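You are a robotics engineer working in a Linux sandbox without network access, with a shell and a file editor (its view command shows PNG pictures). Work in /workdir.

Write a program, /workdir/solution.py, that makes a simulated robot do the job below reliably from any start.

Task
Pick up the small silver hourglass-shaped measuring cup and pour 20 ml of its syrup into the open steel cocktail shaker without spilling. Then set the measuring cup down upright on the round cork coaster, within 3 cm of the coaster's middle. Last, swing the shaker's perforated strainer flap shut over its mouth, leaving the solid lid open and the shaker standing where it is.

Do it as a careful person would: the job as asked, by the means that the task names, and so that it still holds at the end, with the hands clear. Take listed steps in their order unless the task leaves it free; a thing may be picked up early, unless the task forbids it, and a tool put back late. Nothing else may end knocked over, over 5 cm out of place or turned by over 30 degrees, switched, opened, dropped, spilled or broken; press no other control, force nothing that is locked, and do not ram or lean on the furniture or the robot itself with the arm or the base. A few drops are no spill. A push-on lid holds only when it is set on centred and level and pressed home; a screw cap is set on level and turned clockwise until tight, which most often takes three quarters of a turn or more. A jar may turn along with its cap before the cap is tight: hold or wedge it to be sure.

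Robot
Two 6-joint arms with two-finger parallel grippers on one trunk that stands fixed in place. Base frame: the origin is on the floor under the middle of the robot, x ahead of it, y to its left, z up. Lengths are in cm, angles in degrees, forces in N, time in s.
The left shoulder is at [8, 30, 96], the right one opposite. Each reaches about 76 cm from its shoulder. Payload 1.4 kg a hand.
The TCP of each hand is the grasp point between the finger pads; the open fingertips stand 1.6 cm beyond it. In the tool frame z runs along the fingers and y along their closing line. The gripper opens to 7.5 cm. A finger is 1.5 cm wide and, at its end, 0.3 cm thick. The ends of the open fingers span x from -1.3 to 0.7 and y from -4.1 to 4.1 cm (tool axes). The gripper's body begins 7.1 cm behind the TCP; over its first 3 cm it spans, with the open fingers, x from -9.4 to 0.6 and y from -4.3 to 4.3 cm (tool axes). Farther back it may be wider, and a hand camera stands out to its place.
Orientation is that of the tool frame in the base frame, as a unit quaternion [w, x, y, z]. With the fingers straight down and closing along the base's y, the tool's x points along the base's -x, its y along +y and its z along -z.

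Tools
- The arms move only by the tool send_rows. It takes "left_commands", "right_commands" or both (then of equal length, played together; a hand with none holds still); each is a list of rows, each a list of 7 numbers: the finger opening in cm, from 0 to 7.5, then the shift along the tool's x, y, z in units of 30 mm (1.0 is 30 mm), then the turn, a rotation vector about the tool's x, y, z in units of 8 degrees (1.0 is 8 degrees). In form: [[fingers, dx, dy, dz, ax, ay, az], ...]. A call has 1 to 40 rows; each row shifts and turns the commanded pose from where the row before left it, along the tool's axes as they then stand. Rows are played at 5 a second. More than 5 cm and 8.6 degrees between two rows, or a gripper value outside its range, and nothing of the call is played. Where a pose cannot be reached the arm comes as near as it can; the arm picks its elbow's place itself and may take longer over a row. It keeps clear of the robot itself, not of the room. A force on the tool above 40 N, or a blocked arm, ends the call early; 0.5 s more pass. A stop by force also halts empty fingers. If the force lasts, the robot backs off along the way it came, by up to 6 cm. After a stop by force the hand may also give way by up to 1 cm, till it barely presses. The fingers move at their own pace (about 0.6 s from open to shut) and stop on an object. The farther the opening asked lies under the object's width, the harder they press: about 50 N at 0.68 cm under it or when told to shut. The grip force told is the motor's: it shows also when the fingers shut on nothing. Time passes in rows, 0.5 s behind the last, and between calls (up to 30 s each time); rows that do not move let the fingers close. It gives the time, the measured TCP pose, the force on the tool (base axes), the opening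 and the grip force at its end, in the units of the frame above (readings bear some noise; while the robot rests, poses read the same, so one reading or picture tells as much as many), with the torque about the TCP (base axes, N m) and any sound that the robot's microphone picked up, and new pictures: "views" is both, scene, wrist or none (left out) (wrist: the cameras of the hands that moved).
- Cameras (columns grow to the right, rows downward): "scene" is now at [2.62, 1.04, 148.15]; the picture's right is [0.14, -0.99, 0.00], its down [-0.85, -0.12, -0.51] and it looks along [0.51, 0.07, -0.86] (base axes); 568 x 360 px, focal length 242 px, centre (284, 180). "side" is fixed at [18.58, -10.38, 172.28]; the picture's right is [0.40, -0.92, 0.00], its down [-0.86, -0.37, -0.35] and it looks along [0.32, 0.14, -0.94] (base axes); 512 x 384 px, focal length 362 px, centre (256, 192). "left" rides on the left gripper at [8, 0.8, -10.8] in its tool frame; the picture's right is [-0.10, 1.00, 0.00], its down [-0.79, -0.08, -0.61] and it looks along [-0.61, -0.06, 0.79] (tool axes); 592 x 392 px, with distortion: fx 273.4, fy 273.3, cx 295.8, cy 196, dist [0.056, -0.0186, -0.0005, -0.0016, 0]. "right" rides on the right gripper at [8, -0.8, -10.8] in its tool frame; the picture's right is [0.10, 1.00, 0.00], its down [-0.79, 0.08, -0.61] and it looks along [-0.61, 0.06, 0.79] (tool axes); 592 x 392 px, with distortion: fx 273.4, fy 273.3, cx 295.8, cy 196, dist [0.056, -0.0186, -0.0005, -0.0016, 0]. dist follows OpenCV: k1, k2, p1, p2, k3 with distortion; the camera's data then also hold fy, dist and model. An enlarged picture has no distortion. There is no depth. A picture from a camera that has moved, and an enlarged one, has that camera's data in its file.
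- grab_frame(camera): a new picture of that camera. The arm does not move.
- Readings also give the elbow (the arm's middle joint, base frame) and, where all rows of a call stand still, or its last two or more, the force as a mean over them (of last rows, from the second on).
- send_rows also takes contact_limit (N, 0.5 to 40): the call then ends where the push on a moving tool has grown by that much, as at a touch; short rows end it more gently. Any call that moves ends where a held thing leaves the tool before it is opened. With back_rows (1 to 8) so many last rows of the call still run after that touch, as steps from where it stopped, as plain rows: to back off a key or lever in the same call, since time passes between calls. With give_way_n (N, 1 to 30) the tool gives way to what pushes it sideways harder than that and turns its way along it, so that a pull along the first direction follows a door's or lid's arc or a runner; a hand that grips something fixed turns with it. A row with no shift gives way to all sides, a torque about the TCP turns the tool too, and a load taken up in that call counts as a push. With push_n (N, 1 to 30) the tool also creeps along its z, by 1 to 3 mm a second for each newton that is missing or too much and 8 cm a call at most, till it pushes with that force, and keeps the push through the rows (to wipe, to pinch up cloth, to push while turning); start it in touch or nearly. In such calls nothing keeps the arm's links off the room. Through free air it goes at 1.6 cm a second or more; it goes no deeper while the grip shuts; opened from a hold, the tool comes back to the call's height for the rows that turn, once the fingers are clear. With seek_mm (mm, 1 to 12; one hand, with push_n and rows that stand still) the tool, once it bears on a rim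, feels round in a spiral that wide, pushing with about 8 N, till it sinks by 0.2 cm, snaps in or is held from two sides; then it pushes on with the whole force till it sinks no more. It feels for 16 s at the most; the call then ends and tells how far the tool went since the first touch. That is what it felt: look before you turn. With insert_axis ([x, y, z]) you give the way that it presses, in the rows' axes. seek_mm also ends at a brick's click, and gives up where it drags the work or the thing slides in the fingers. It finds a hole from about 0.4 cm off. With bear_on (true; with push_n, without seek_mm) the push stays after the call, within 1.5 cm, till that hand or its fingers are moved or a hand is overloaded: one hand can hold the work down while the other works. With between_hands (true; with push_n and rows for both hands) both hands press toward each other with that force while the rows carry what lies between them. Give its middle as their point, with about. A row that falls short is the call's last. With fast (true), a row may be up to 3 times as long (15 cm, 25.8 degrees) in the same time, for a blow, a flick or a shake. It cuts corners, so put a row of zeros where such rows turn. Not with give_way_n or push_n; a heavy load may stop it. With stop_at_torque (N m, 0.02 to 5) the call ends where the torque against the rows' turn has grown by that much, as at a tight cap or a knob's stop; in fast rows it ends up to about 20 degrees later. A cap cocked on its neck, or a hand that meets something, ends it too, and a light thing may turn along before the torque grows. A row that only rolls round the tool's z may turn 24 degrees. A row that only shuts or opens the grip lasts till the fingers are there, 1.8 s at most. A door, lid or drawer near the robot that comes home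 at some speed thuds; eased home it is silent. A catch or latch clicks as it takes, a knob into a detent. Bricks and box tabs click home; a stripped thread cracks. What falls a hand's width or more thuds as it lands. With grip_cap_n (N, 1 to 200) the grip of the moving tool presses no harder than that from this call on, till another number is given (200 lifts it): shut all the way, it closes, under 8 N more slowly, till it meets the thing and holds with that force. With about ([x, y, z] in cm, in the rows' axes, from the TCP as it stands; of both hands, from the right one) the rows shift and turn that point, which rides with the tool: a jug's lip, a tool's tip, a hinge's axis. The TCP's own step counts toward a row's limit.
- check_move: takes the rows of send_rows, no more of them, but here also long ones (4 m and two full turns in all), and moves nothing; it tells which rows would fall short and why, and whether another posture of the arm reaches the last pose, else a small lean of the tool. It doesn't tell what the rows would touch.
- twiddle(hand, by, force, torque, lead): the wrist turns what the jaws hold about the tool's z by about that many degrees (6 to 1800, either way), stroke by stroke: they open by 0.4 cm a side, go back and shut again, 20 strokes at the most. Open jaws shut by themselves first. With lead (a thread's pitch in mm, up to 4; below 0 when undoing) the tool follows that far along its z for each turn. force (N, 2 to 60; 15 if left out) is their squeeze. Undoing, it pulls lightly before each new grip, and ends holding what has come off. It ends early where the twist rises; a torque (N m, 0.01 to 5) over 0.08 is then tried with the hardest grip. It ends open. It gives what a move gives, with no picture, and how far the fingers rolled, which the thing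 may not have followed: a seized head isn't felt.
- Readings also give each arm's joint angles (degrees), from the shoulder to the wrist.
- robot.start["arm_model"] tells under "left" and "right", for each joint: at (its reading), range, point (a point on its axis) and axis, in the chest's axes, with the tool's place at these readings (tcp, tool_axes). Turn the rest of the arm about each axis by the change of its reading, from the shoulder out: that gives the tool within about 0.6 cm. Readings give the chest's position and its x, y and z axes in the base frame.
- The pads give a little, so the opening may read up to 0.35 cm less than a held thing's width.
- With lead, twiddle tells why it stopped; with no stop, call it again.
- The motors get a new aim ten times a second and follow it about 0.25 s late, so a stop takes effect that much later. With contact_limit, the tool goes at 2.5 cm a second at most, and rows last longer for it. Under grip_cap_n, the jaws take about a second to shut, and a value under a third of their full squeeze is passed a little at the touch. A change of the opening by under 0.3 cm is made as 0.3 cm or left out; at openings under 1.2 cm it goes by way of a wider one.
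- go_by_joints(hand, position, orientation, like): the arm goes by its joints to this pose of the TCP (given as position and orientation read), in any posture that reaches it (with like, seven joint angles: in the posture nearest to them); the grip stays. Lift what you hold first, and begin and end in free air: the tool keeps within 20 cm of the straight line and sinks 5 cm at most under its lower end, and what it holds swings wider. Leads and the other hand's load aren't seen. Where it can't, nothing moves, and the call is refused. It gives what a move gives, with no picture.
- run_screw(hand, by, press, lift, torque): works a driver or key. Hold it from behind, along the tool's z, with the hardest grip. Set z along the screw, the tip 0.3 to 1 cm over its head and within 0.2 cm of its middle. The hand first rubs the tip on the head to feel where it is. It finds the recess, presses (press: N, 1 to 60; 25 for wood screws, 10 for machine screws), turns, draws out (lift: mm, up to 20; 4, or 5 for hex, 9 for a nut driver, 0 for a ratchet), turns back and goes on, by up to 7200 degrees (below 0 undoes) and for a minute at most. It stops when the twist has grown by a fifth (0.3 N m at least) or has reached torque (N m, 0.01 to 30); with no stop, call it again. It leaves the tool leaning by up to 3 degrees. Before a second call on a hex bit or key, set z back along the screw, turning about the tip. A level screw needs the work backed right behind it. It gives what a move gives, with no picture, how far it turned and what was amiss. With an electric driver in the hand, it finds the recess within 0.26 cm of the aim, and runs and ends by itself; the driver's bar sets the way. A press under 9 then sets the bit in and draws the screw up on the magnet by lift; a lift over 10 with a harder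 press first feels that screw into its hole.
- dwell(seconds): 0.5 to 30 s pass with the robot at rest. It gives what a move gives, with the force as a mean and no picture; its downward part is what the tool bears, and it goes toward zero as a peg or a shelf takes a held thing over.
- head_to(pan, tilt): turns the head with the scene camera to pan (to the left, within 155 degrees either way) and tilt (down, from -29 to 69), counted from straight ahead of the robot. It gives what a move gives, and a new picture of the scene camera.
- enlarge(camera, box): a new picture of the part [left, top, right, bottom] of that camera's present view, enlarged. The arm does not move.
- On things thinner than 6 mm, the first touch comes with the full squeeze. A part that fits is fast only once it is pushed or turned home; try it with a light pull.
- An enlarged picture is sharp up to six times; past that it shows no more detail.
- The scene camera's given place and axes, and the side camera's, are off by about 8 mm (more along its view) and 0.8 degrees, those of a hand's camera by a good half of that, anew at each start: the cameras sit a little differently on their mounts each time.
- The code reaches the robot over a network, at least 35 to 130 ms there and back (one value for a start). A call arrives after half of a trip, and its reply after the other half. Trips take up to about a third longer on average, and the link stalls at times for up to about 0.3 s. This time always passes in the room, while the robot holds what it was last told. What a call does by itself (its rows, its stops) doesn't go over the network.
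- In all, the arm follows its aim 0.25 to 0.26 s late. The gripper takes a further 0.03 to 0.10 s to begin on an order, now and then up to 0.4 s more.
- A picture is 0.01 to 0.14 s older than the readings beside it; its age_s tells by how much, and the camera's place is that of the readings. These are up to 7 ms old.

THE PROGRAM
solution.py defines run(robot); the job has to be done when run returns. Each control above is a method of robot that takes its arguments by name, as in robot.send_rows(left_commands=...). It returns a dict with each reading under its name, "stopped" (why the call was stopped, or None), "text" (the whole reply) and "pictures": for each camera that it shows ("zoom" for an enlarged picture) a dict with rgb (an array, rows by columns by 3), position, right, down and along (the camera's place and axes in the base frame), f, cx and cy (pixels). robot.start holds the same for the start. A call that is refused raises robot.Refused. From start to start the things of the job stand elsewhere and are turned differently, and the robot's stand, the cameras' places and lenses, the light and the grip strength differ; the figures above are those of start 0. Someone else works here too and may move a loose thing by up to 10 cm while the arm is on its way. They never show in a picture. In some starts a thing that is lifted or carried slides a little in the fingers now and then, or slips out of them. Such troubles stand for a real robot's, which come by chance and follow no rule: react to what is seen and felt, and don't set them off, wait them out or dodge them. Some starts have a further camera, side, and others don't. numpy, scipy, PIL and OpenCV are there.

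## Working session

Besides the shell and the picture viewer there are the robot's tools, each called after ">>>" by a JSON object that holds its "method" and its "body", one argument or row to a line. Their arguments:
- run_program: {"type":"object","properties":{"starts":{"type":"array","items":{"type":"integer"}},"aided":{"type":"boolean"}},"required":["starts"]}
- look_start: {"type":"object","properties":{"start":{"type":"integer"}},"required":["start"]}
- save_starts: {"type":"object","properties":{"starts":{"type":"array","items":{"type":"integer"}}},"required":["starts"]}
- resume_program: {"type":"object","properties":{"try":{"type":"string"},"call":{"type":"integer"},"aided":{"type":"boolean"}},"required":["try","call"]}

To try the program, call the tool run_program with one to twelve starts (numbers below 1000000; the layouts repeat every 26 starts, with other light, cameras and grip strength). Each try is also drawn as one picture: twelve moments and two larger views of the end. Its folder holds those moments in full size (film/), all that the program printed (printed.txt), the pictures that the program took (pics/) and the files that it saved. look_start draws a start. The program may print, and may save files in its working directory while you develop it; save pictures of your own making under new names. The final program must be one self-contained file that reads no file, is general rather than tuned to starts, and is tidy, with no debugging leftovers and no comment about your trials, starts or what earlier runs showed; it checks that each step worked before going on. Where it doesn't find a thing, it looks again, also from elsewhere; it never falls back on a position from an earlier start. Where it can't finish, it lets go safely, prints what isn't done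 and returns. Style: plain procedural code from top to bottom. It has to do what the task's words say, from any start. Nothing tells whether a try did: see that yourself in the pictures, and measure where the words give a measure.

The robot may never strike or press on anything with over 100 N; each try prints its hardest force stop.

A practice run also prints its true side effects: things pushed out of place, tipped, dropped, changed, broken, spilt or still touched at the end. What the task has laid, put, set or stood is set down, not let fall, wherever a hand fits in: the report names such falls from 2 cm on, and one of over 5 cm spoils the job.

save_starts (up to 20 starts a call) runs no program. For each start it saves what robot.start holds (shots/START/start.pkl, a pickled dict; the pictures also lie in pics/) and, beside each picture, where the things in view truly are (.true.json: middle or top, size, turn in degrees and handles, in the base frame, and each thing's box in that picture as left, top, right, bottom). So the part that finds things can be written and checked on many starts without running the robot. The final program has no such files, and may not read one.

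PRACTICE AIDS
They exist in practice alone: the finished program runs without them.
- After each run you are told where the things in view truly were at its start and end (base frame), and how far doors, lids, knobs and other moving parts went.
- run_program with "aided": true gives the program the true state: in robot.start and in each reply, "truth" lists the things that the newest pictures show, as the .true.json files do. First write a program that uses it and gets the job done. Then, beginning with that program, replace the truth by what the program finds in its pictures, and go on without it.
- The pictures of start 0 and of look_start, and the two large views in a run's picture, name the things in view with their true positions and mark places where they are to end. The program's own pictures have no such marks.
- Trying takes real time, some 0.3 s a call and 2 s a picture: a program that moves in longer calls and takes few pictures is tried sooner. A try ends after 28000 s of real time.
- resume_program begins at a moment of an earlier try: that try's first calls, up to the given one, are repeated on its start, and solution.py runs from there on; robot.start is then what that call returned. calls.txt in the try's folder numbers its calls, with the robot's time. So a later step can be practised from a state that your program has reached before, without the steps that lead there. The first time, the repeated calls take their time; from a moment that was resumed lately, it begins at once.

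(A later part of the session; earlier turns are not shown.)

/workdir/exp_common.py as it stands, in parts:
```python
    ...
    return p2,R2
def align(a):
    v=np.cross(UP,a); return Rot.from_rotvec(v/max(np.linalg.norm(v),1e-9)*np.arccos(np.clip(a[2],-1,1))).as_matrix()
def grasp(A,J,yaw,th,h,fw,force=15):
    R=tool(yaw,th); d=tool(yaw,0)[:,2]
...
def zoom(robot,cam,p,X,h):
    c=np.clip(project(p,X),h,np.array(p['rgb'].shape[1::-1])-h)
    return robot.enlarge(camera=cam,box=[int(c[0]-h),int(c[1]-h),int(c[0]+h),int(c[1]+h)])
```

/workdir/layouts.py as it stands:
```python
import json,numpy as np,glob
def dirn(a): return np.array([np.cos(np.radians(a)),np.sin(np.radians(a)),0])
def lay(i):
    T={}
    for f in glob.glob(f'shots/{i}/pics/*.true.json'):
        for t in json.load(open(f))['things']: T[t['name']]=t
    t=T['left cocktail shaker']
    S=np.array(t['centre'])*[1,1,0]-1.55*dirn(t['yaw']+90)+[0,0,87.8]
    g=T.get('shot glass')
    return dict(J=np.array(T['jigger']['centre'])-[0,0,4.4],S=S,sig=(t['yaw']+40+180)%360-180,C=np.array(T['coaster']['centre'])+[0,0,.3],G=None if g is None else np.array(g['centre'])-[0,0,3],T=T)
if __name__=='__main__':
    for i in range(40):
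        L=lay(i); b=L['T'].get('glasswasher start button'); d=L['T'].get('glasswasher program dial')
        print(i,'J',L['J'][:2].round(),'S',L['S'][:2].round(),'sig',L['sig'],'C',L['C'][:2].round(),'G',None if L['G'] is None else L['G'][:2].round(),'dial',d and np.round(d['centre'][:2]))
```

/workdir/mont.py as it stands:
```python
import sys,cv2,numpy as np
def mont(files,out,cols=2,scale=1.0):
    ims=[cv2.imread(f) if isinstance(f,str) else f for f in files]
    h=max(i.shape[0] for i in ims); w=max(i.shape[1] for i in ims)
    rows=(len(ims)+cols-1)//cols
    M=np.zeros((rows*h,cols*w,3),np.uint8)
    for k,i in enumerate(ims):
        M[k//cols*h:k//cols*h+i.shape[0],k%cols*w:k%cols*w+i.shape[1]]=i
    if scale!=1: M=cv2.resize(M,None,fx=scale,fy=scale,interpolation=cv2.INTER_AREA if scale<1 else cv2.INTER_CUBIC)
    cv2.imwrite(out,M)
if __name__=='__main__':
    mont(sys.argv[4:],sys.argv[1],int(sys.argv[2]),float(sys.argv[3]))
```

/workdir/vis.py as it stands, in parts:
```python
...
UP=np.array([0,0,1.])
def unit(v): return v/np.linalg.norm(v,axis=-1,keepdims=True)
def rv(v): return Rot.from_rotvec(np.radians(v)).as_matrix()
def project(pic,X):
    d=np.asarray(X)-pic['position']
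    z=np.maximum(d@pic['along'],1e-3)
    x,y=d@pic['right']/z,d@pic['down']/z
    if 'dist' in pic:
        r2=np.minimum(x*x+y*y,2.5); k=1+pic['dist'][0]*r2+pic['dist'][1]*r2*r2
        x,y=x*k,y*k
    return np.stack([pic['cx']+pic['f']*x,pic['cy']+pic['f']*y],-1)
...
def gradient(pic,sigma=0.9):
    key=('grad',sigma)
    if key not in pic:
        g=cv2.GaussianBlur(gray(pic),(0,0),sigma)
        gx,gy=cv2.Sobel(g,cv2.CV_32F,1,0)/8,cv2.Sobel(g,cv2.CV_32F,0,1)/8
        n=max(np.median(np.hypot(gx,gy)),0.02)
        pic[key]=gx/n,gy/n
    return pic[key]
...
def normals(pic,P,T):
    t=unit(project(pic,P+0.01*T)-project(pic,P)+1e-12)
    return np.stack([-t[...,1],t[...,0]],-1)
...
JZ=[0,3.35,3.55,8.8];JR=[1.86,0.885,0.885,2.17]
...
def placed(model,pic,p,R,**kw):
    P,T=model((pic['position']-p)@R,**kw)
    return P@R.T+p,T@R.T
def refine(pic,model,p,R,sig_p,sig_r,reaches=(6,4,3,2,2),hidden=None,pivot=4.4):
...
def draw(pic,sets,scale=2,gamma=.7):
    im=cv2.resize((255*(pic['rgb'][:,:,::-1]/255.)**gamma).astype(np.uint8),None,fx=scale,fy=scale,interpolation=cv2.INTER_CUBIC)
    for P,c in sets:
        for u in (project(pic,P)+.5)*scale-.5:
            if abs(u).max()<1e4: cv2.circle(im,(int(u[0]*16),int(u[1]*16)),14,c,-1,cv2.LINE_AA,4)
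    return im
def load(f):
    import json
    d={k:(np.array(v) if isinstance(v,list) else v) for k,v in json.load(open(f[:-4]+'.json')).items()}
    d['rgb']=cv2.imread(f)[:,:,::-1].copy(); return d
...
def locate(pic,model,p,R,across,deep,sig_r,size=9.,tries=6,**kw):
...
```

```bash
cd /workdir/runs/009_start3/pics && python3 ../../../mont.py ../../../v/m.png 3 0.72 003_zoom.png 075_zoom.png 016_zoom.png 021_left.png 032_left.png 036_left.png 039_left.png 047_left.png 058_left.png 037_zoom.png 048_zoom.png 059_zoom.png
```

```text
(no output)
```

View /workdir/v/m.png

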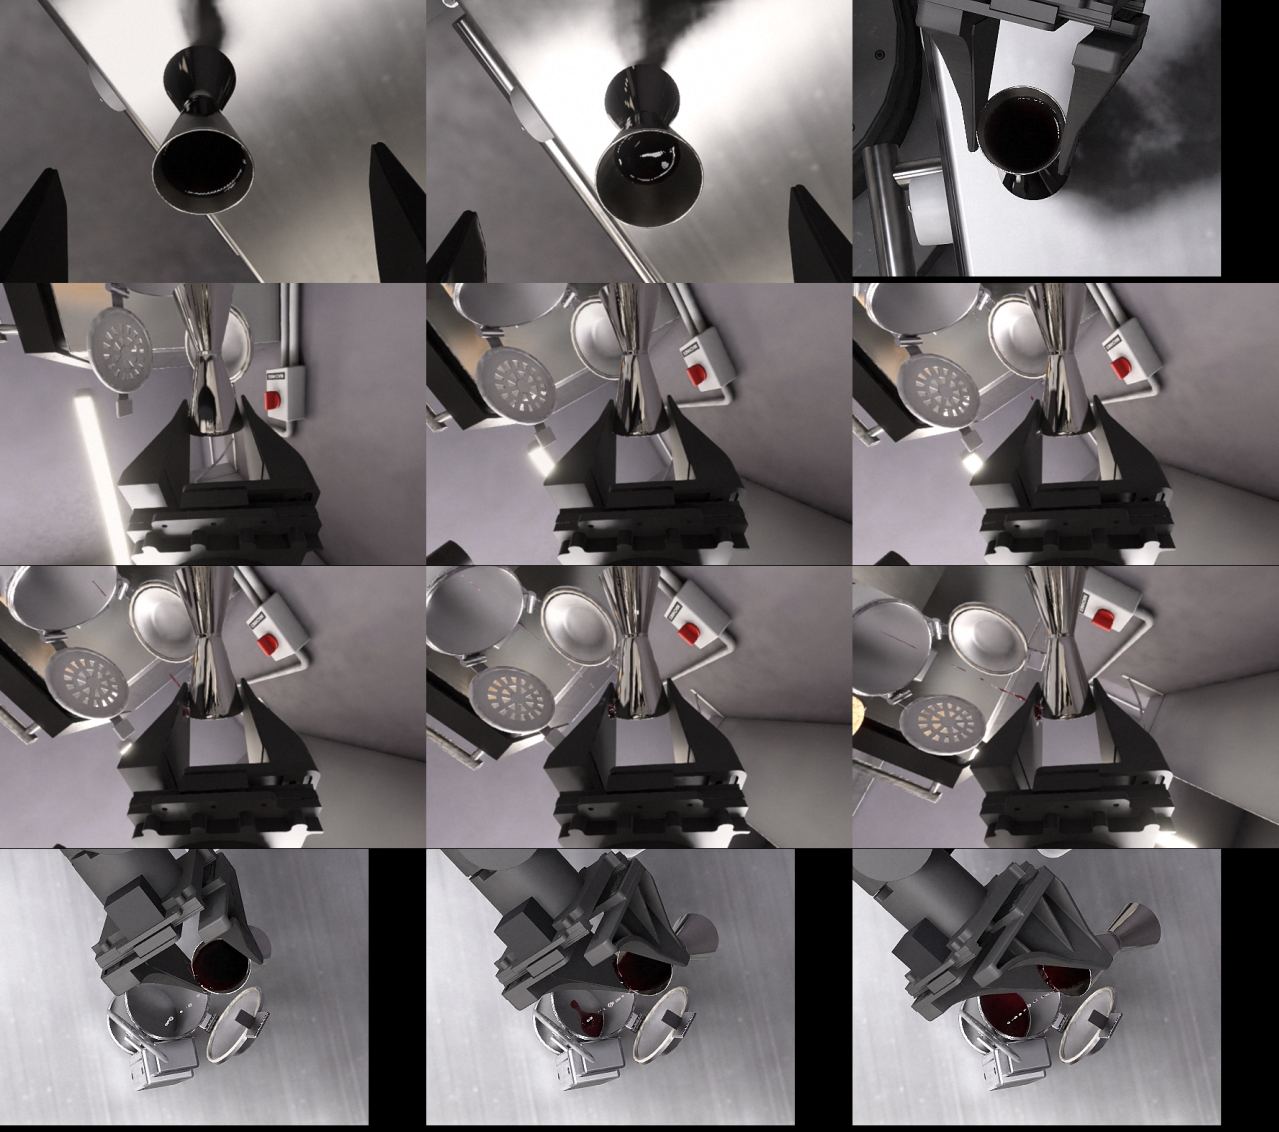

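```bash
cd /workdir
cat > lv.py <<'E'
from vis import *
from mont import mont
import sys
def prof(pic,p,R,wall=.06):
    eye=(pic['position']-p)@R; a0=np.arctan2(eye[1],eye[0])+np.pi
    zs=np.arange(8.9,3.5,-.02); a=a0+np.radians(np.arange(-70,71,2))
    r=np.interp(zs,JZ,JR)-wall
    P=np.stack([r[:,None]*np.cos(a),r[:,None]*np.sin(a),zs[:,None]+0*a],-1)@R.T+p
    u=project(pic,P)
    return zs,np.stack([map_coordinates(pic['rgb'][:,:,c].astype(np.float32),[u[...,1],u[...,0]],order=1) for c in range(3)],-1)
if __name__=='__main__':
    ims=[]
    for f,J in(('runs/009_start3/pics/003_zoom.png',[36.1,-.4,72]),('runs/009_start3/pics/075_zoom.png',[37.1,-.5,72]),('runs/008_start3/pics/003_zoom.png',[36.1,-.4,72]),('runs/008_start3/pics/082_zoom.png',[35.7,.5,72]),('runs/008_start3/pics/002_zoom.png',[36.1,-.4,72]),('runs/008_start3/pics/081_zoom.png',[35.7,.5,72])):
        z=load(f); p,R,q=locate(z,jigger_edges,np.array(J,float),np.eye(3),3,4,[3,3,.01]); print(p.round(2),np.degrees(R[:2,2]).round(1),q,z['f'],np.linalg.norm(p-z['position']))
        zs,I=prof(z,p,R)
        im=draw(z,[(placed(jigger_edges,z,p,R)[0],(0,255,0))],1,.5)
        c=project(z,p+6*UP).astype(int); im=im[max(c[1]-170,0):c[1]+170,max(c[0]-130,0):c[0]+130]
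        u=(255*(I[:,:,::-1]/255)**.5).astype(np.uint8); u=cv2.resize(u,(150,im.shape[0]))
        ims.append(np.hstack([im,u]))
        print(np.round(np.median(I,1)[::10]).astype(int).tolist())
    mont(ims,'v/m.png',3,1)
E
python3 lv.py
```

```text
[36.19 -2.98 70.01] [0.5 1.1] 0.7264443821973452 900.1 35.902027318433404
[[73, 68, 66], [41, 37, 33], [38, 34, 31], [34, 31, 28], [30, 27, 24], [12, 10, 10], [44, 42, 42], [6, 3, 3], [4, 2, 2], [3, 1, 2], [3, 2, 1], [2, 1, 1], [2, 2, 1], [2, 1, 1], [2, 1, 2], [2, 2, 2], [2, 2, 2], [2, 2, 2], [2, 2, 2], [2, 2, 2], [3, 2, 2], [3, 2, 3], [4, 3, 3], [5, 4, 4], [45, 43, 40], [59, 57, 55], [61, 58, 57]]
[36.99 -2.83 69.77] [0.7 1.3] 0.749128113883849 903.6 35.04951603464511
[[65, 60, 58], [42, 38, 35], [40, 36, 33], [34, 31, 28], [31, 28, 26], [29, 26, 25], [28, 25, 23], [26, 24, 22], [26, 24, 22], [26, 23, 22], [26, 24, 22], [26, 24, 22], [27, 25, 23], [21, 15, 16], [12, 7, 8], [26, 23, 23], [14, 11, 12], [15, 11, 12], [15, 10, 10], [12, 10, 10], [12, 11, 11], [15, 14, 14], [17, 15, 16], [20, 19, 19], [13, 12, 13], [14, 12, 13], [16, 13, 14]]
[35.86 -1.05 73.48] [0.4 0.5] 0.8122879741380856 2840.2 105.63831343427417
[[83, 82, 84], [47, 44, 44], [36, 33, 32], [40, 36, 35], [41, 38, 36], [36, 34, 33], [20, 17, 18], [13, 10, 11], [13, 9, 10], [12, 7, 8], [11, 5, 5], [9, 4, 4], [7, 3, 3], [6, 3, 3], [5, 2, 2], [4, 2, 2], [4, 1, 2], [3, 1, 2], [2, 1, 2], [2, 1, 1], [2, 1, 1], [2, 1, 2], [1, 1, 1], [1, 1, 1], [1, 1, 1], [1, 1, 1], [2, 1, 1]]
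[34.9   0.22 69.66] [-0.5  1. ] 0.775555167409416 2840.2 109.68011329407685
[[38, 35, 34], [41, 37, 36], [40, 37, 36], [40, 38, 36], [42, 39, 37], [43, 40, 38], [42, 38, 37], [44, 40, 38], [45, 42, 39], [47, 43, 42], [48, 45, 44], [52, 48, 46], [52, 49, 47], [56, 53, 52], [57, 54, 52], [61, 57, 56], [53, 42, 42], [22, 5, 6], [14, 1, 1], [11, 1, 1], [9, 1, 1], [7, 2, 2], [4, 1, 1], [4, 2, 2], [3, 1, 1], [3, 1, 2], [3, 1, 1]]
[35.21 -0.34 71.32] [0.5 0. ] 0.6527440635592014 1568.0 84.003081406059
[[89, 86, 83], [46, 43, 40], [43, 41, 37], [41, 38, 36], [39, 36, 34], [18, 15, 16], [13, 10, 10], [11, 7, 7], [9, 5, 6], [7, 4, 4], [6, 3, 4], [5, 2, 3], [5, 3, 3], [4, 3, 3], [4, 3, 3], [4, 3, 3], [3, 2, 2], [3, 3, 3], [3, 3, 3], [3, 3, 3], [3, 2, 3], [3, 2, 3], [3, 3, 3], [4, 2, 3], [4, 2, 3], [4, 3, 3], [4, 3, 4]]
[34.72  0.61 71.72] [ 0.1 -0.3] 0.7369031929050038 1568.0 83.44512102329355
[[77, 76, 73], [43, 39, 37], [39, 37, 34], [36, 34, 32], [35, 33, 31], [34, 32, 30], [33, 31, 29], [32, 30, 28], [32, 30, 28], [31, 29, 28], [32, 29, 28], [32, 30, 29], [32, 29, 28], [32, 31, 28], [34, 32, 31], [35, 33, 32], [36, 31, 31], [13, 4, 4], [10, 3, 3], [8, 2, 1], [7, 2, 2], [5, 1, 2], [4, 2, 2], [3, 3, 3], [4, 3, 3], [5, 3, 3], [6, 3, 4]]
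```

View /workdir/v/m.png

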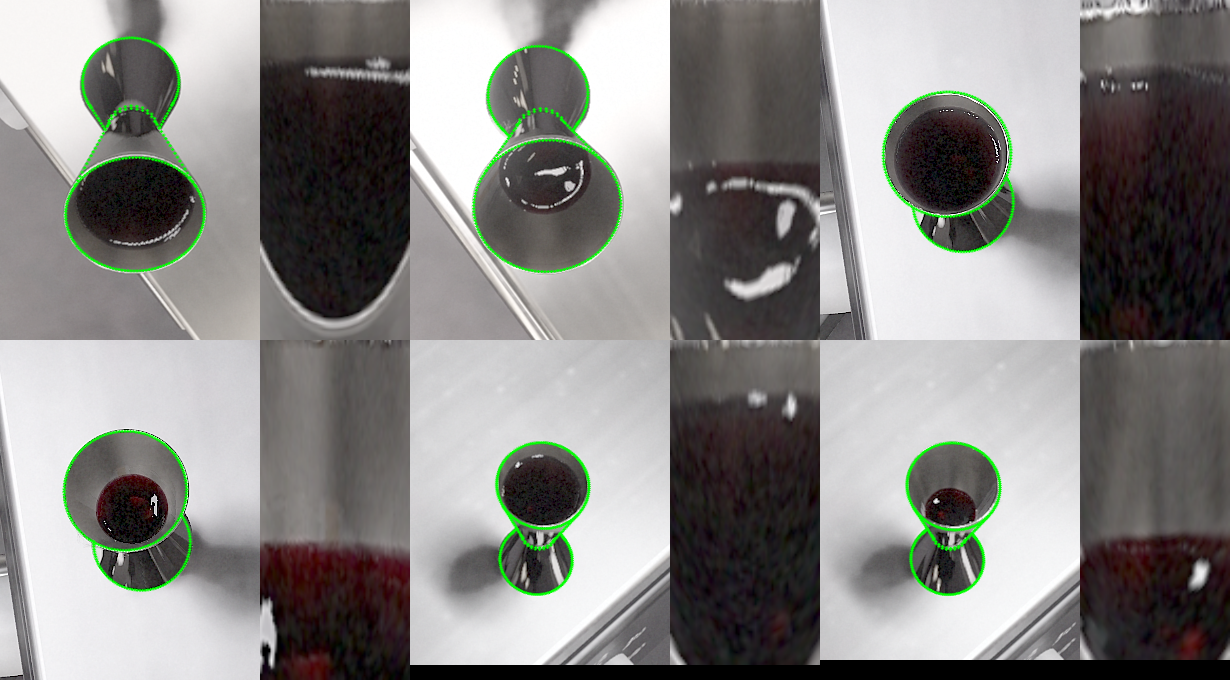

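```bash
cd /workdir && python3 - <<'E'
from vis import *
from mont import mont
fs=['runs/009_start3/pics/047_left.png','runs/004_start0/pics/002_zoom.png','runs/004_start7/pics/002_zoom.png','runs/004_start8/pics/002_zoom.png','runs/004_start1/pics/002_zoom.png','runs/004_start11/pics/002_zoom.png']
ims=[cv2.imread(f) for f in fs]
ims[0]=cv2.resize(ims[0][:270,:330][::-1,::-1],None,fx=1.6,fy=1.6,interpolation=cv2.INTER_CUBIC)
ims[1:]=[cv2.resize(i[:,130:440],None,fx=1.3,fy=1.3,interpolation=cv2.INTER_CUBIC) for i in ims[1:]]
mont(ims,'v/m.png',3,1)
E
```

```text
(no output)
```

View /workdir/v/m.png

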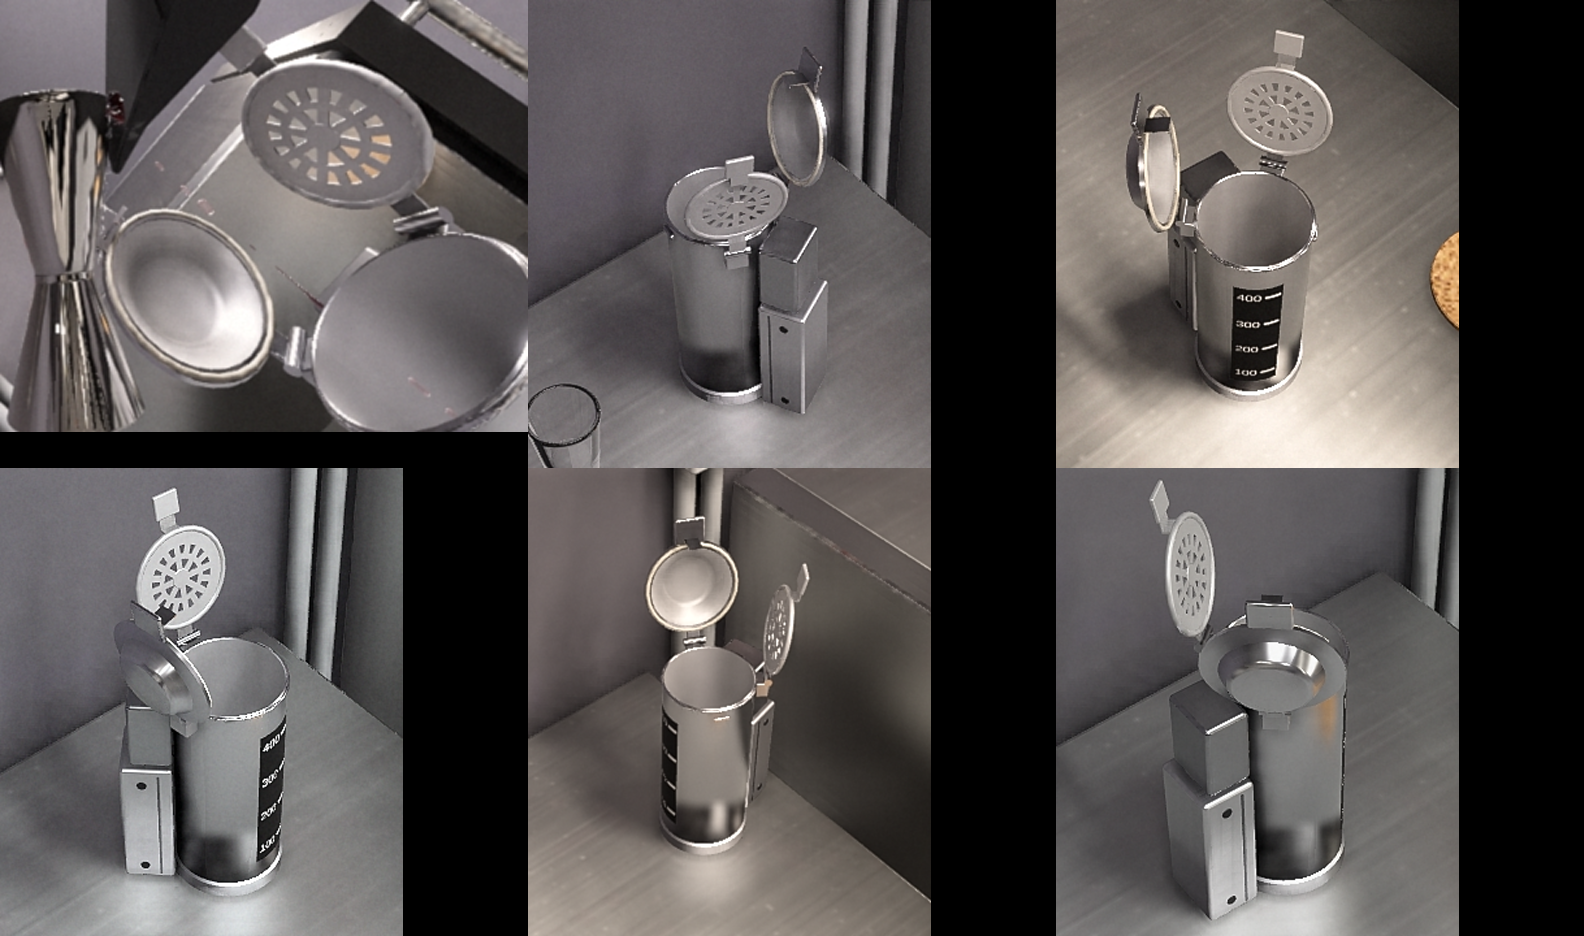

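```bash
cd /workdir && cat > shfit.py <<'E'
from vis import *
from mont import mont
from layouts import lay,dirn
import glob,json
D=dict(rim=3.4,rimz=-.1,body=3.3,base=3.4,basez=-15.0,sr=3.3,su=4.2,sn=.1,lr=3.4,lu=4.2,ln=.3,dr=1.7,dn=1.5,
 st0=7.4,st1=8.8,stn=.6,stw=.8,lt0=7.4,lt1=8.8,ltn=1.0,ltw=1.1,h0=3.4,h1=6.5,hw=1.6,hz=-6,u0=3.6,u1=6.2,uw=1.3,uz=-.6,la=230,lw=28,lz0=-13.5,lz1=-2)
def ln(a,b,n):
    a,b=np.array(a,float),np.array(b,float); return a+(np.arange(n)[:,None]+.5)/n*(b-a),np.tile(unit(b-a),(n,1))
def rg(c,r,n,a=np.array([1.,0,0]),b=np.array([0,1.,0]),t0=0,t1=360):
    t=np.radians(np.linspace(t0,t1,n,endpoint=False))[:,None]; return c+r*(np.cos(t)*a+np.sin(t)*b),-np.sin(t)*a+np.cos(t)*b
def fl(az,op=102):
    o=dirn(az);a=np.radians(op);return 4.2*o,np.sin(a)*UP-np.cos(a)*o,np.cos(a)*UP+np.sin(a)*o,dirn(az+90)
def parts(d,eye):
    o=[rg(d['rimz']*UP,d['rim'],70),rg(-15.8*UP,d['base'],60),rg(d['basez']*UP,d['base'],40)]
    for s in(-1,1):
        a=np.degrees(np.arctan2(eye[1],eye[0])+s*np.arccos(3.3/np.hypot(*eye[:2]))); o.append(ln(d['body']*dirn(a)-15*UP,d['body']*dirn(a)-.3*UP,40))
    for az,k in((0,'s'),(100,'l')):
        h,u,n,w=fl(az); o.append(rg(h+d[k+'u']*u+d[k+'n']*n,d[k+'r'],70,u,w))
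        c=h+d[k+'tn']*n; W=d[k+'tw']*w; a,b=c+d[k+'t0']*u,c+d[k+'t1']*u
        o+=[ln(a-W,b-W,5),ln(a+W,b+W,5),ln(b-W,b+W,6),ln(a-W,a+W,6)]
    o.append(rg(h+d['lu']*u+d['dn']*n,d['dr'],30,u,w))
    e,w=dirn(50),dirn(140)
    for r0,r1,W,z0,z1 in((d['h0'],d['h1'],d['hw'],-15.8,d['hz']),(d['u0'],d['u1'],d['uw'],d['hz'],d['uz'])):
        c=[r0*e-W*w,r1*e-W*w,r1*e+W*w,r0*e+W*w]
        for i in range(4): o+=[ln(c[i]+z0*UP,c[i]+z1*UP,16),ln(c[i]+z1*UP,c[i-1]+z1*UP,7)]+[ln(c[i]+z0*UP,c[i-1]+z0*UP,7)]*(z0<-15)
    for s in(-1,1): o.append(ln(3.33*dirn(d['la']+s*d['lw'])+d['lz0']*UP,3.33*dirn(d['la']+s*d['lw'])+d['lz1']*UP,30))
    for z in(d['lz0'],d['lz1']): o.append(rg(z*UP,3.33,8,t0=d['la']-d['lw']+3,t1=d['la']+d['lw']+3))
    return tuple(np.vstack(x) for x in zip(*o))
def solid(d,Q):
    m=(np.hypot(Q[...,0],Q[...,1])<d['body']-.05)&(Q[...,2]<-.2)
    e,w=Q@dirn(50),abs(Q@dirn(140))
    m|=(e>d['h0'])&(e<d['h1']-.03)&(w<d['hw']-.03)&(Q[...,2]<d['hz']-.03)
    m|=(e>d['u0']+.03)&(e<d['u1']-.03)&(w<d['uw']-.03)&(Q[...,2]<d['uz']-.03)
    for az,k in((0,'s'),(100,'l')):
        h,u,n,w=fl(az); q=Q-(h+d[k+'u']*u+d[k+'n']*n); m|=(abs(q@n)<.1)&(np.hypot(q@u,q@w)<d[k+'r']-.3)
    return m
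def vism(d,P,eye):
    Q=P[:,None]+unit(eye-P)[:,None]*np.arange(0.15,20,0.15)[:,None]; return ~solid(d,Q).any(1)
def model(eye):
    P,T=parts(D,eye);k=vism(D,P,eye);return P[k],T[k]
if __name__=='__main__':
    views=[]
    for st in(0,1,5,7,8,11):
        L=lay(st)
        for f in sorted(glob.glob(f'runs/004_start{st}/pics/*zoom.png'))[:1]:
            z=load(f); views.append([z,L['S'],rv([0,0,L['sig']])])
    for st in(3,22):
        L=lay(st)
        for f in sorted(glob.glob(f'runs/003_start{st}/pics/*zoom.png')):
            z=load(f); u=project(z,L['S']-4*UP)
            if abs(u-np.array(z['rgb'].shape[1::-1])/2).max()<70 and 10<z['f']/np.linalg.norm(L['S']-z['position'])<25: views.append([z,L['S'],rv([0,0,L['sig']])]); print(f)
    L=lay(3)
    for n in(39,47,58): views.append([load(f'runs/009_start3/pics/0{n}_left.png'),L['S'],rv([0,0,L['sig']])])
    for v in views:
        v[1],v[2],q=locate(v[0],model,v[1],v[2],3,4,[2,2,2],size=20,pivot=-4); print(round(q,2),end=' ')
    keys=list(D); D0=dict(D)
    for it,reach in enumerate((7,6,5,4,4,3,3,2,2,2)):
        H=np.diag([1/(.5*(10 if k in('la','lw') else 1))**2 for k in keys]); g=-H@np.array([D[k]-D0[k] for k in keys])
        for v in views:
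            z=v[0]; v[1],v[2],q=refine(z,model,v[1],v[2],[1,1,1],[1,1,2],reaches=(3,2),pivot=-4); p,R=v[1:]
            eye=(z['position']-p)@R; P,T=parts(D,eye); k=vism(D,P,eye); u=project(z,P@R.T+p); k&=(u>3).all(1)&(u<np.array(z['rgb'].shape[1::-1])-4).all(1)
            u=u[k]; n=normals(z,P[k]@R.T+p,T[k]@R.T); gx,gy=gradient(z); t=np.arange(-reach,reach+.01,.25); qq=u[:,None]+n[:,None]*t[:,None]
            sx,sy=(map_coordinates(a,[qq[...,1],qq[...,0]],order=1,mode='nearest') for a in(gx,gy))
            e=np.maximum(np.abs(sx*n[:,:1]+sy*n[:,1:])-np.abs(sx*n[:,1:]-sy*n[:,:1]),0)
            pk=np.zeros_like(e); pk[:,1:-1]=e[:,1:-1]*((e[:,1:-1]>=e[:,:-2])&(e[:,1:-1]>e[:,2:])); j=(pk/(pk+8)*np.exp(-.5*(t/reach)**2)).argmax(1); d=t[j]; w=pk[np.arange(len(j)),j]; w=w*w/(w*w+9)/(1+(d/reach/.6)**2)*.3
            Jm=np.stack([((project(z,parts({**D,c:D[c]+.01},eye)[0][k]@R.T+p)-u)*n).sum(1)/.01 for c in keys],1)
            H+=Jm.T@(Jm*w[:,None]); g+=Jm.T@(w*d)
        for c,x in zip(keys,np.linalg.solve(H,g)): D[c]+=x*1.3
    print({k:round(float(v),2) for k,v in D.items()}); json.dump(D,open('shaker.json','w'))
    ims=[]
    for z,p,R in views:
        im=draw(z,[(placed(model,z,p,R)[0],(0,255,0))],1.25,.8); c=int(project(z,p)[0]*1.25); c=max(c,150); ims.append(im[:470,c-150:c+150])
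    mont(ims,'v/m.png',5,1)
E
time python3 shfit.py
```

```text
runs/003_start3/pics/001_zoom.png
runs/003_start3/pics/003_zoom.png
runs/003_start22/pics/001_zoom.png
runs/003_start22/pics/003_zoom.png
0.52 0.55 0.48 0.47 0.44 0.47 0.54 0.49 0.49 0.51 0.52 0.57 0.52 Traceback (most recent call last):
  File "/workdir/shfit.py", line 60, in <module>
    z=v[0]; v[1],v[2],q=refine(z,model,v[1],v[2],[1,1,1],[1,1,2],reaches=(3,2),pivot=-4); p,R=v[1:]
                        ~~~~~~^^^^^^^^^^^^^^^^^^^^^^^^^^^^^^^^^^^^^^^^^^^^^^^^^^^^^^^^^^
  File "/workdir/vis.py", line 77, in refine
    P,T=placed(model,pic,p,R)
        ~~~~~~^^^^^^^^^^^^^^^
  File "/workdir/vis.py", line 70, in placed
    P,T=model((pic['position']-p)@R,**kw)
        ~~~~~^^^^^^^^^^^^^^^^^^^^^^^^^^^^
  File "/workdir/shfit.py", line 40, in model
    P,T=parts(D,eye);k=vism(D,P,eye);return P[k],T[k]
        ~~~~~^^^^^^^
  File "/workdir/shfit.py", line 25, in parts
    for i in range(4): o+=[ln(c[i]+z0*UP,c[i]+z1*UP,16),ln(c[i]+z1*UP,c[i-1]+z1*UP,7)]+[ln(c[i]+z0*UP,c[i-1]+z0*UP,7)]*(z0<-15)
                                                                                       ~~~~~~~~~~~~~~~~~~~~~~~~~~~~~~~^^~~~~~~~
TypeError: can't multiply sequence by non-int of type 'numpy.bool'

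real	0m10.682s
user	0m9.400s
sys	0m0.742s
```

View /workdir/v/m.png

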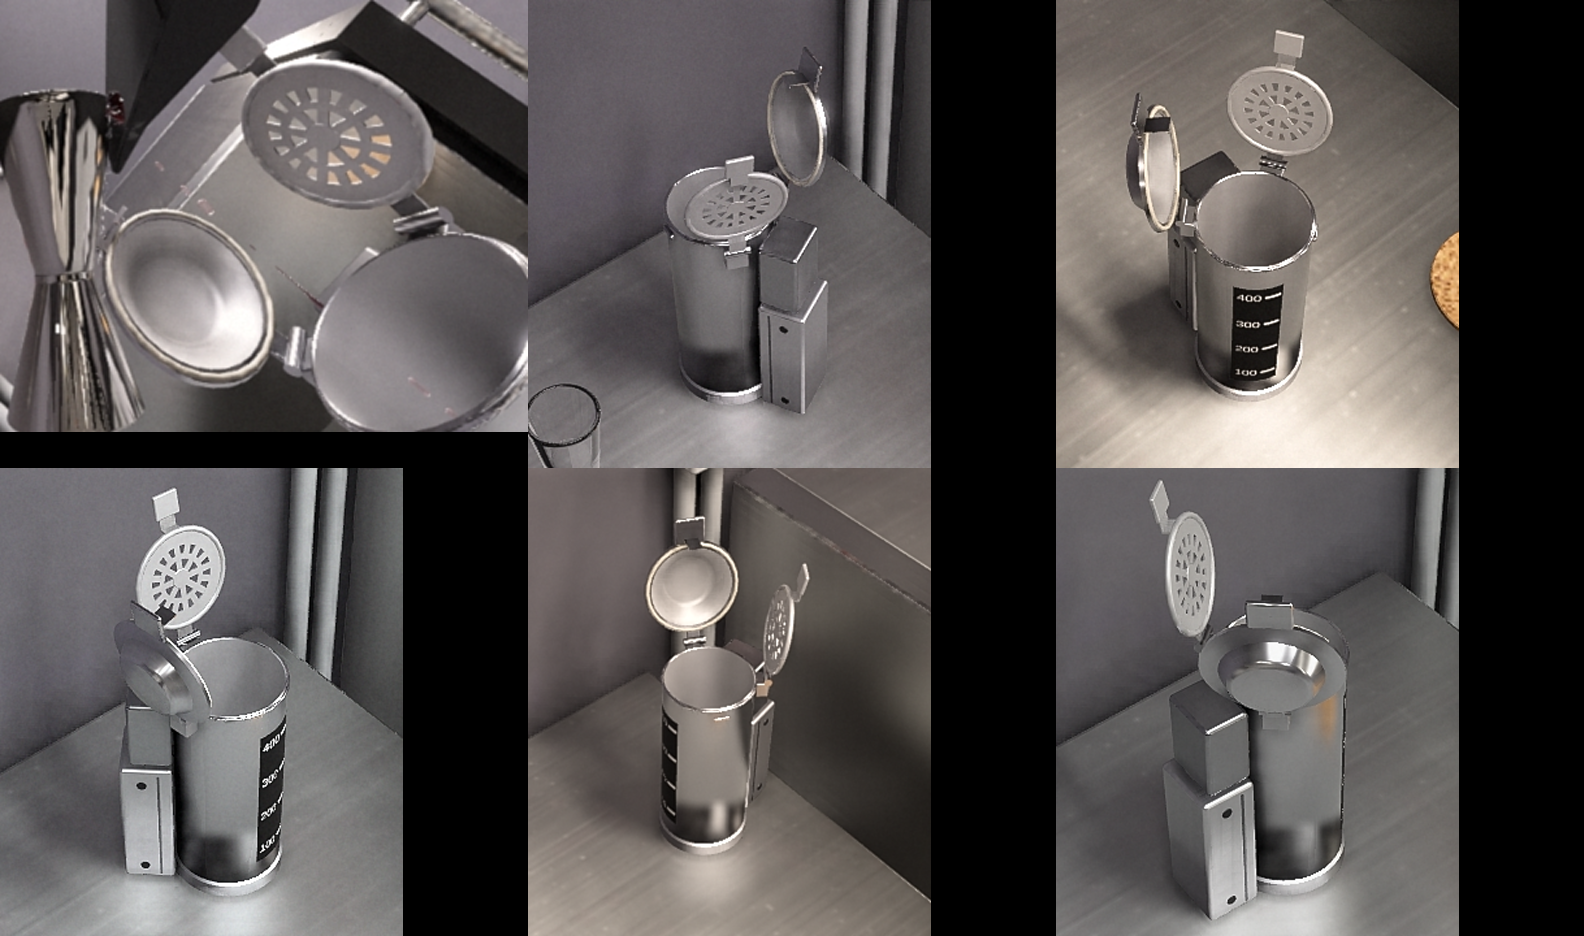

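```bash
cd /workdir && sed -i 's/\*(z0<-15)/*int(z0<-15)/' shfit.py && time python3 shfit.py
```

```text
runs/003_start3/pics/001_zoom.png
runs/003_start3/pics/003_zoom.png
runs/003_start22/pics/001_zoom.png
runs/003_start22/pics/003_zoom.png
0.52 0.55 0.48 0.47 0.44 0.47 0.54 0.49 0.49 0.51 0.52 0.57 0.52 {'rim': 3.41, 'rimz': -0.09, 'body': 3.31, 'base': 3.39, 'basez': -15.09, 'sr': 3.25, 'su': 4.11, 'sn': -0.12, 'lr': 3.41, 'lu': 4.15, 'ln': 0.19, 'dr': 1.98, 'dn': 1.55, 'st0': 7.4, 'st1': 8.79, 'stn': 0.48, 'stw': 0.67, 'lt0': 7.49, 'lt1': 8.73, 'ltn': 0.88, 'ltw': 0.98, 'h0': 3.43, 'h1': 6.52, 'hw': 1.82, 'hz': -6.15, 'u0': 3.53, 'u1': 6.2, 'uw': 1.56, 'uz': -0.91, 'la': 235.07, 'lw': 31.08, 'lz0': -14.48, 'lz1': -2.11}
real	0m18.830s
user	0m18.132s
sys	0m0.573s
```

View /workdir/v/m.png

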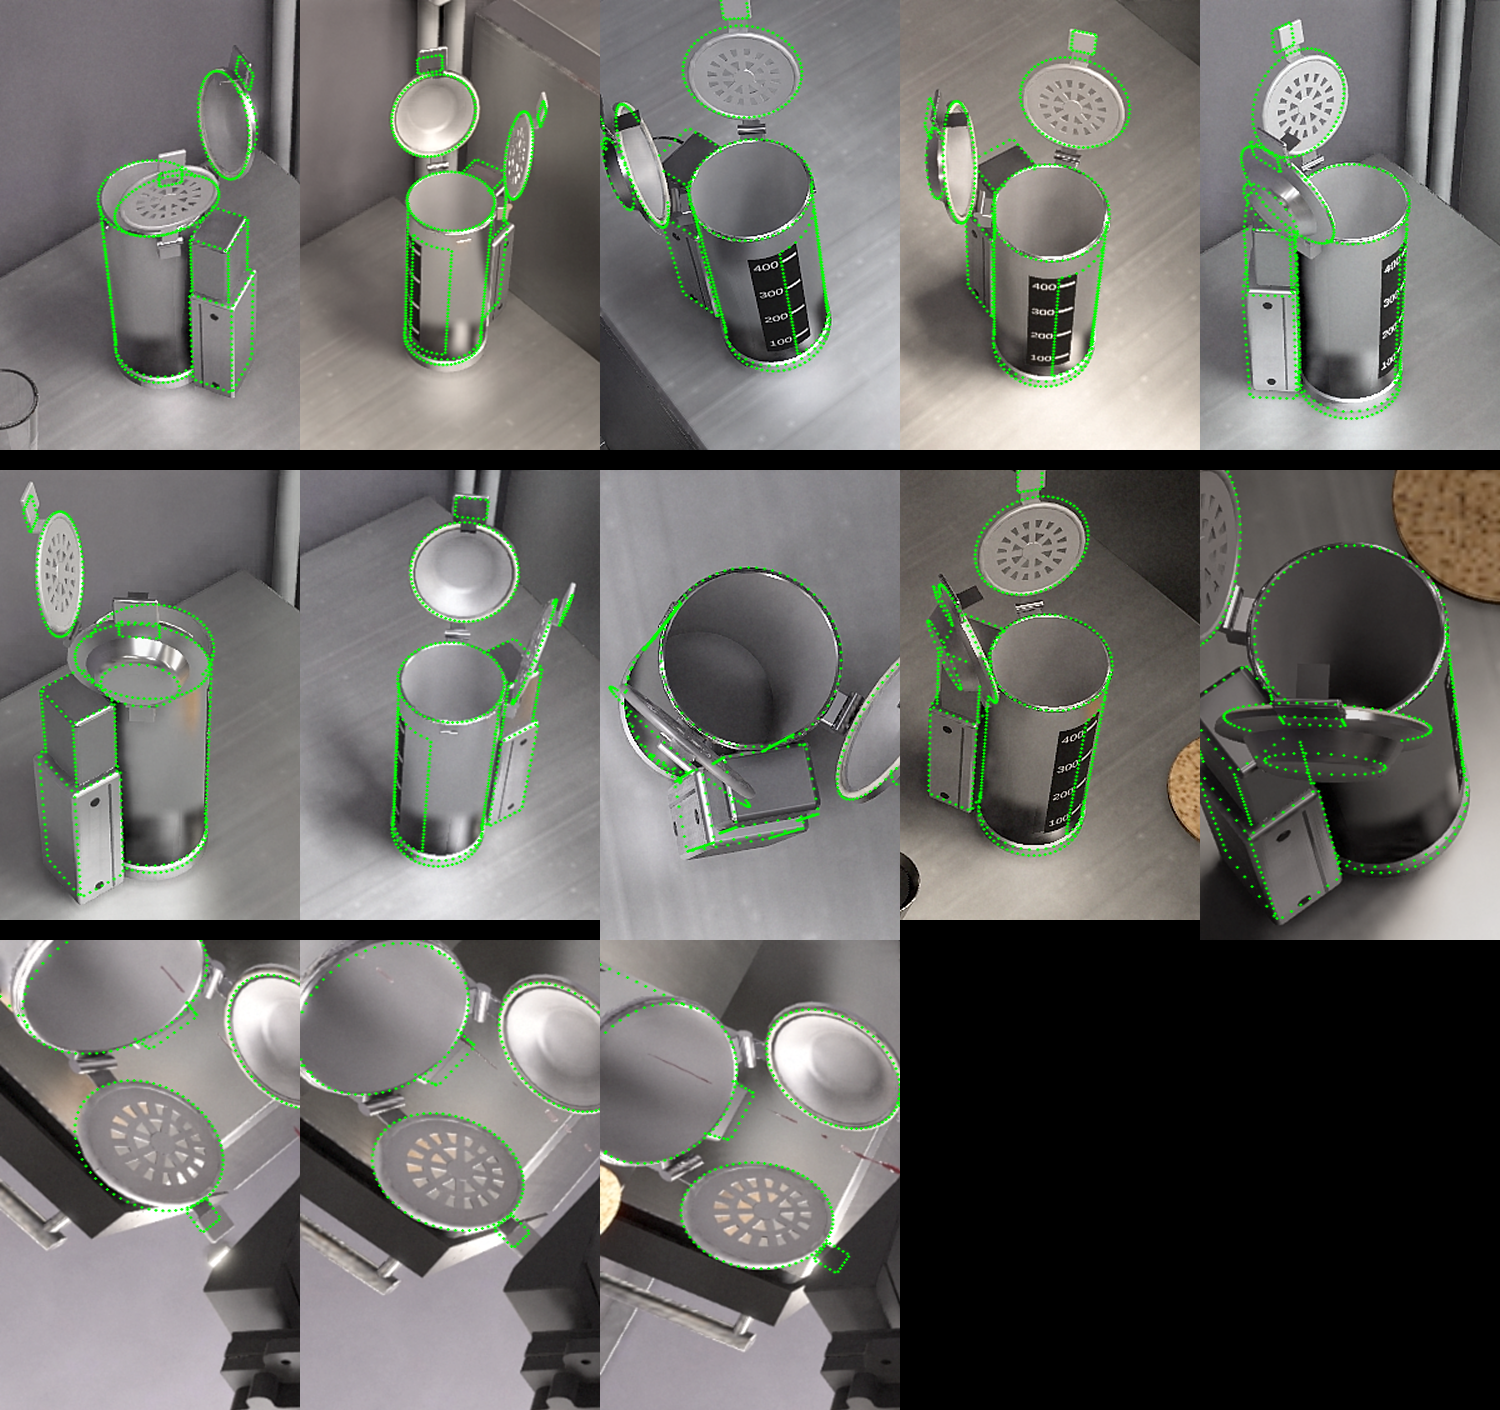

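```bash
cd /workdir && python3 - <<'E'
s=open('shfit.py').read()
i=s.index('D=dict(');j=s.index('def ln')
s=s[:i]+'''D=dict(rim=3.35,rimz=-.1,body=3.27,base=3.4,basez=-15.0,sr=3.1,su=4.2,sn=.05,lr=3.35,lu=4.2,ln=.2,dr=1.8,dn=1.3,
 st0=7.8,st1=9.2,stn=.7,stw=.75,lt0=7.8,lt1=9.1,ltn=1.0,ltw=1.1,h0=3.4,h1=6.55,hw=1.65,hz=-6,u0=3.6,u1=6.2,uw=1.35,uz=-.6,ui=-1.8,la=200,lw=24,lz0=-13.8,lz1=-2.3)
'''+s[j:]
s=s.replace("for i in range(4): o+=[ln(c[i]+z0*UP,c[i]+z1*UP,16),ln(c[i]+z1*UP,c[i-1]+z1*UP,7)]","Z=[z1]*4 if z0<-15 else [d['ui'],z1,z1,d['ui']]\n        for i in range(4): o+=[ln(c[i]+z0*UP,c[i]+Z[i]*UP,16),ln(c[i]+Z[i]*UP,c[i-1]+Z[i-1]*UP,7)]")
s=s.replace("(Q[...,2]<d['uz']-.03)","(Q[...,2]<np.interp(e,[d['u0'],d['u1']],[d['ui'],d['uz']])-.05)")
s=s.replace("(7,6,5,4,4,3,3,2,2,2)","(7,6,5,4,4,3,5,4,3,3,3,2,2,2,2,2)")
s=s.replace("z=v[0]; v[1],v[2],q=refine(z,model,v[1],v[2],[1,1,1],[1,1,2],reaches=(3,2),pivot=-4)","z=v[0]\n            if it in(4,9): v[1],v[2],q=locate(z,model,v[1],align(v[2][:,2]).T@v[2],1,3,[1,1,3],size=20,pivot=-4); print(round(q,2),end=' ')\n            v[1],v[2],q=refine(z,model,v[1],v[2],[1,1,1],[1,1,2],reaches=(3,2),pivot=-4)")
s=s.replace("def ln(","def align(a):\n    v=np.cross(UP,a); return Rot.from_rotvec(v/max(np.linalg.norm(v),1e-9)*np.arccos(np.clip(a[2],-1,1))).as_matrix()\ndef ln(",1)
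s=s.replace("mont(ims,'v/m.png',5,1)","mont(ims[:10],'v/m.png',5,1)")
open('shfit.py','w').write(s)
E
time python3 shfit.py
```

```text
runs/003_start3/pics/001_zoom.png
runs/003_start3/pics/003_zoom.png
runs/003_start22/pics/001_zoom.png
runs/003_start22/pics/003_zoom.png
0.51 0.66 0.55 0.55 0.49 0.43 0.6 0.51 0.55 0.43 0.54 0.59 0.52 0.6 0.69 0.59 0.65 0.56 0.57 0.65 0.64 0.65 0.65 0.56 0.56 0.58 0.65 0.7 0.65 0.68 0.6 0.69 0.67 0.61 0.69 0.62 0.64 0.63 0.61 {'rim': 3.37, 'rimz': 0.01, 'body': 3.35, 'base': 3.33, 'basez': -15.28, 'sr': 3.14, 'su': 4.11, 'sn': -0.24, 'lr': 3.41, 'lu': 4.17, 'ln': 0.13, 'dr': 2.11, 'dn': 1.56, 'st0': 7.97, 'st1': 9.43, 'stn': 0.17, 'stw': 0.79, 'lt0': 7.7, 'lt1': 9.15, 'ltn': 0.53, 'ltw': 1.04, 'h0': 3.45, 'h1': 6.72, 'hw': 1.97, 'hz': -6.25, 'u0': 3.44, 'u1': 6.1, 'uw': 1.64, 'uz': -1.26, 'ui': -1.11, 'la': 200.93, 'lw': 25.66, 'lz0': -13.74, 'lz1': -2.43}
real	0m33.487s
user	0m33.101s
sys	0m0.527s
```

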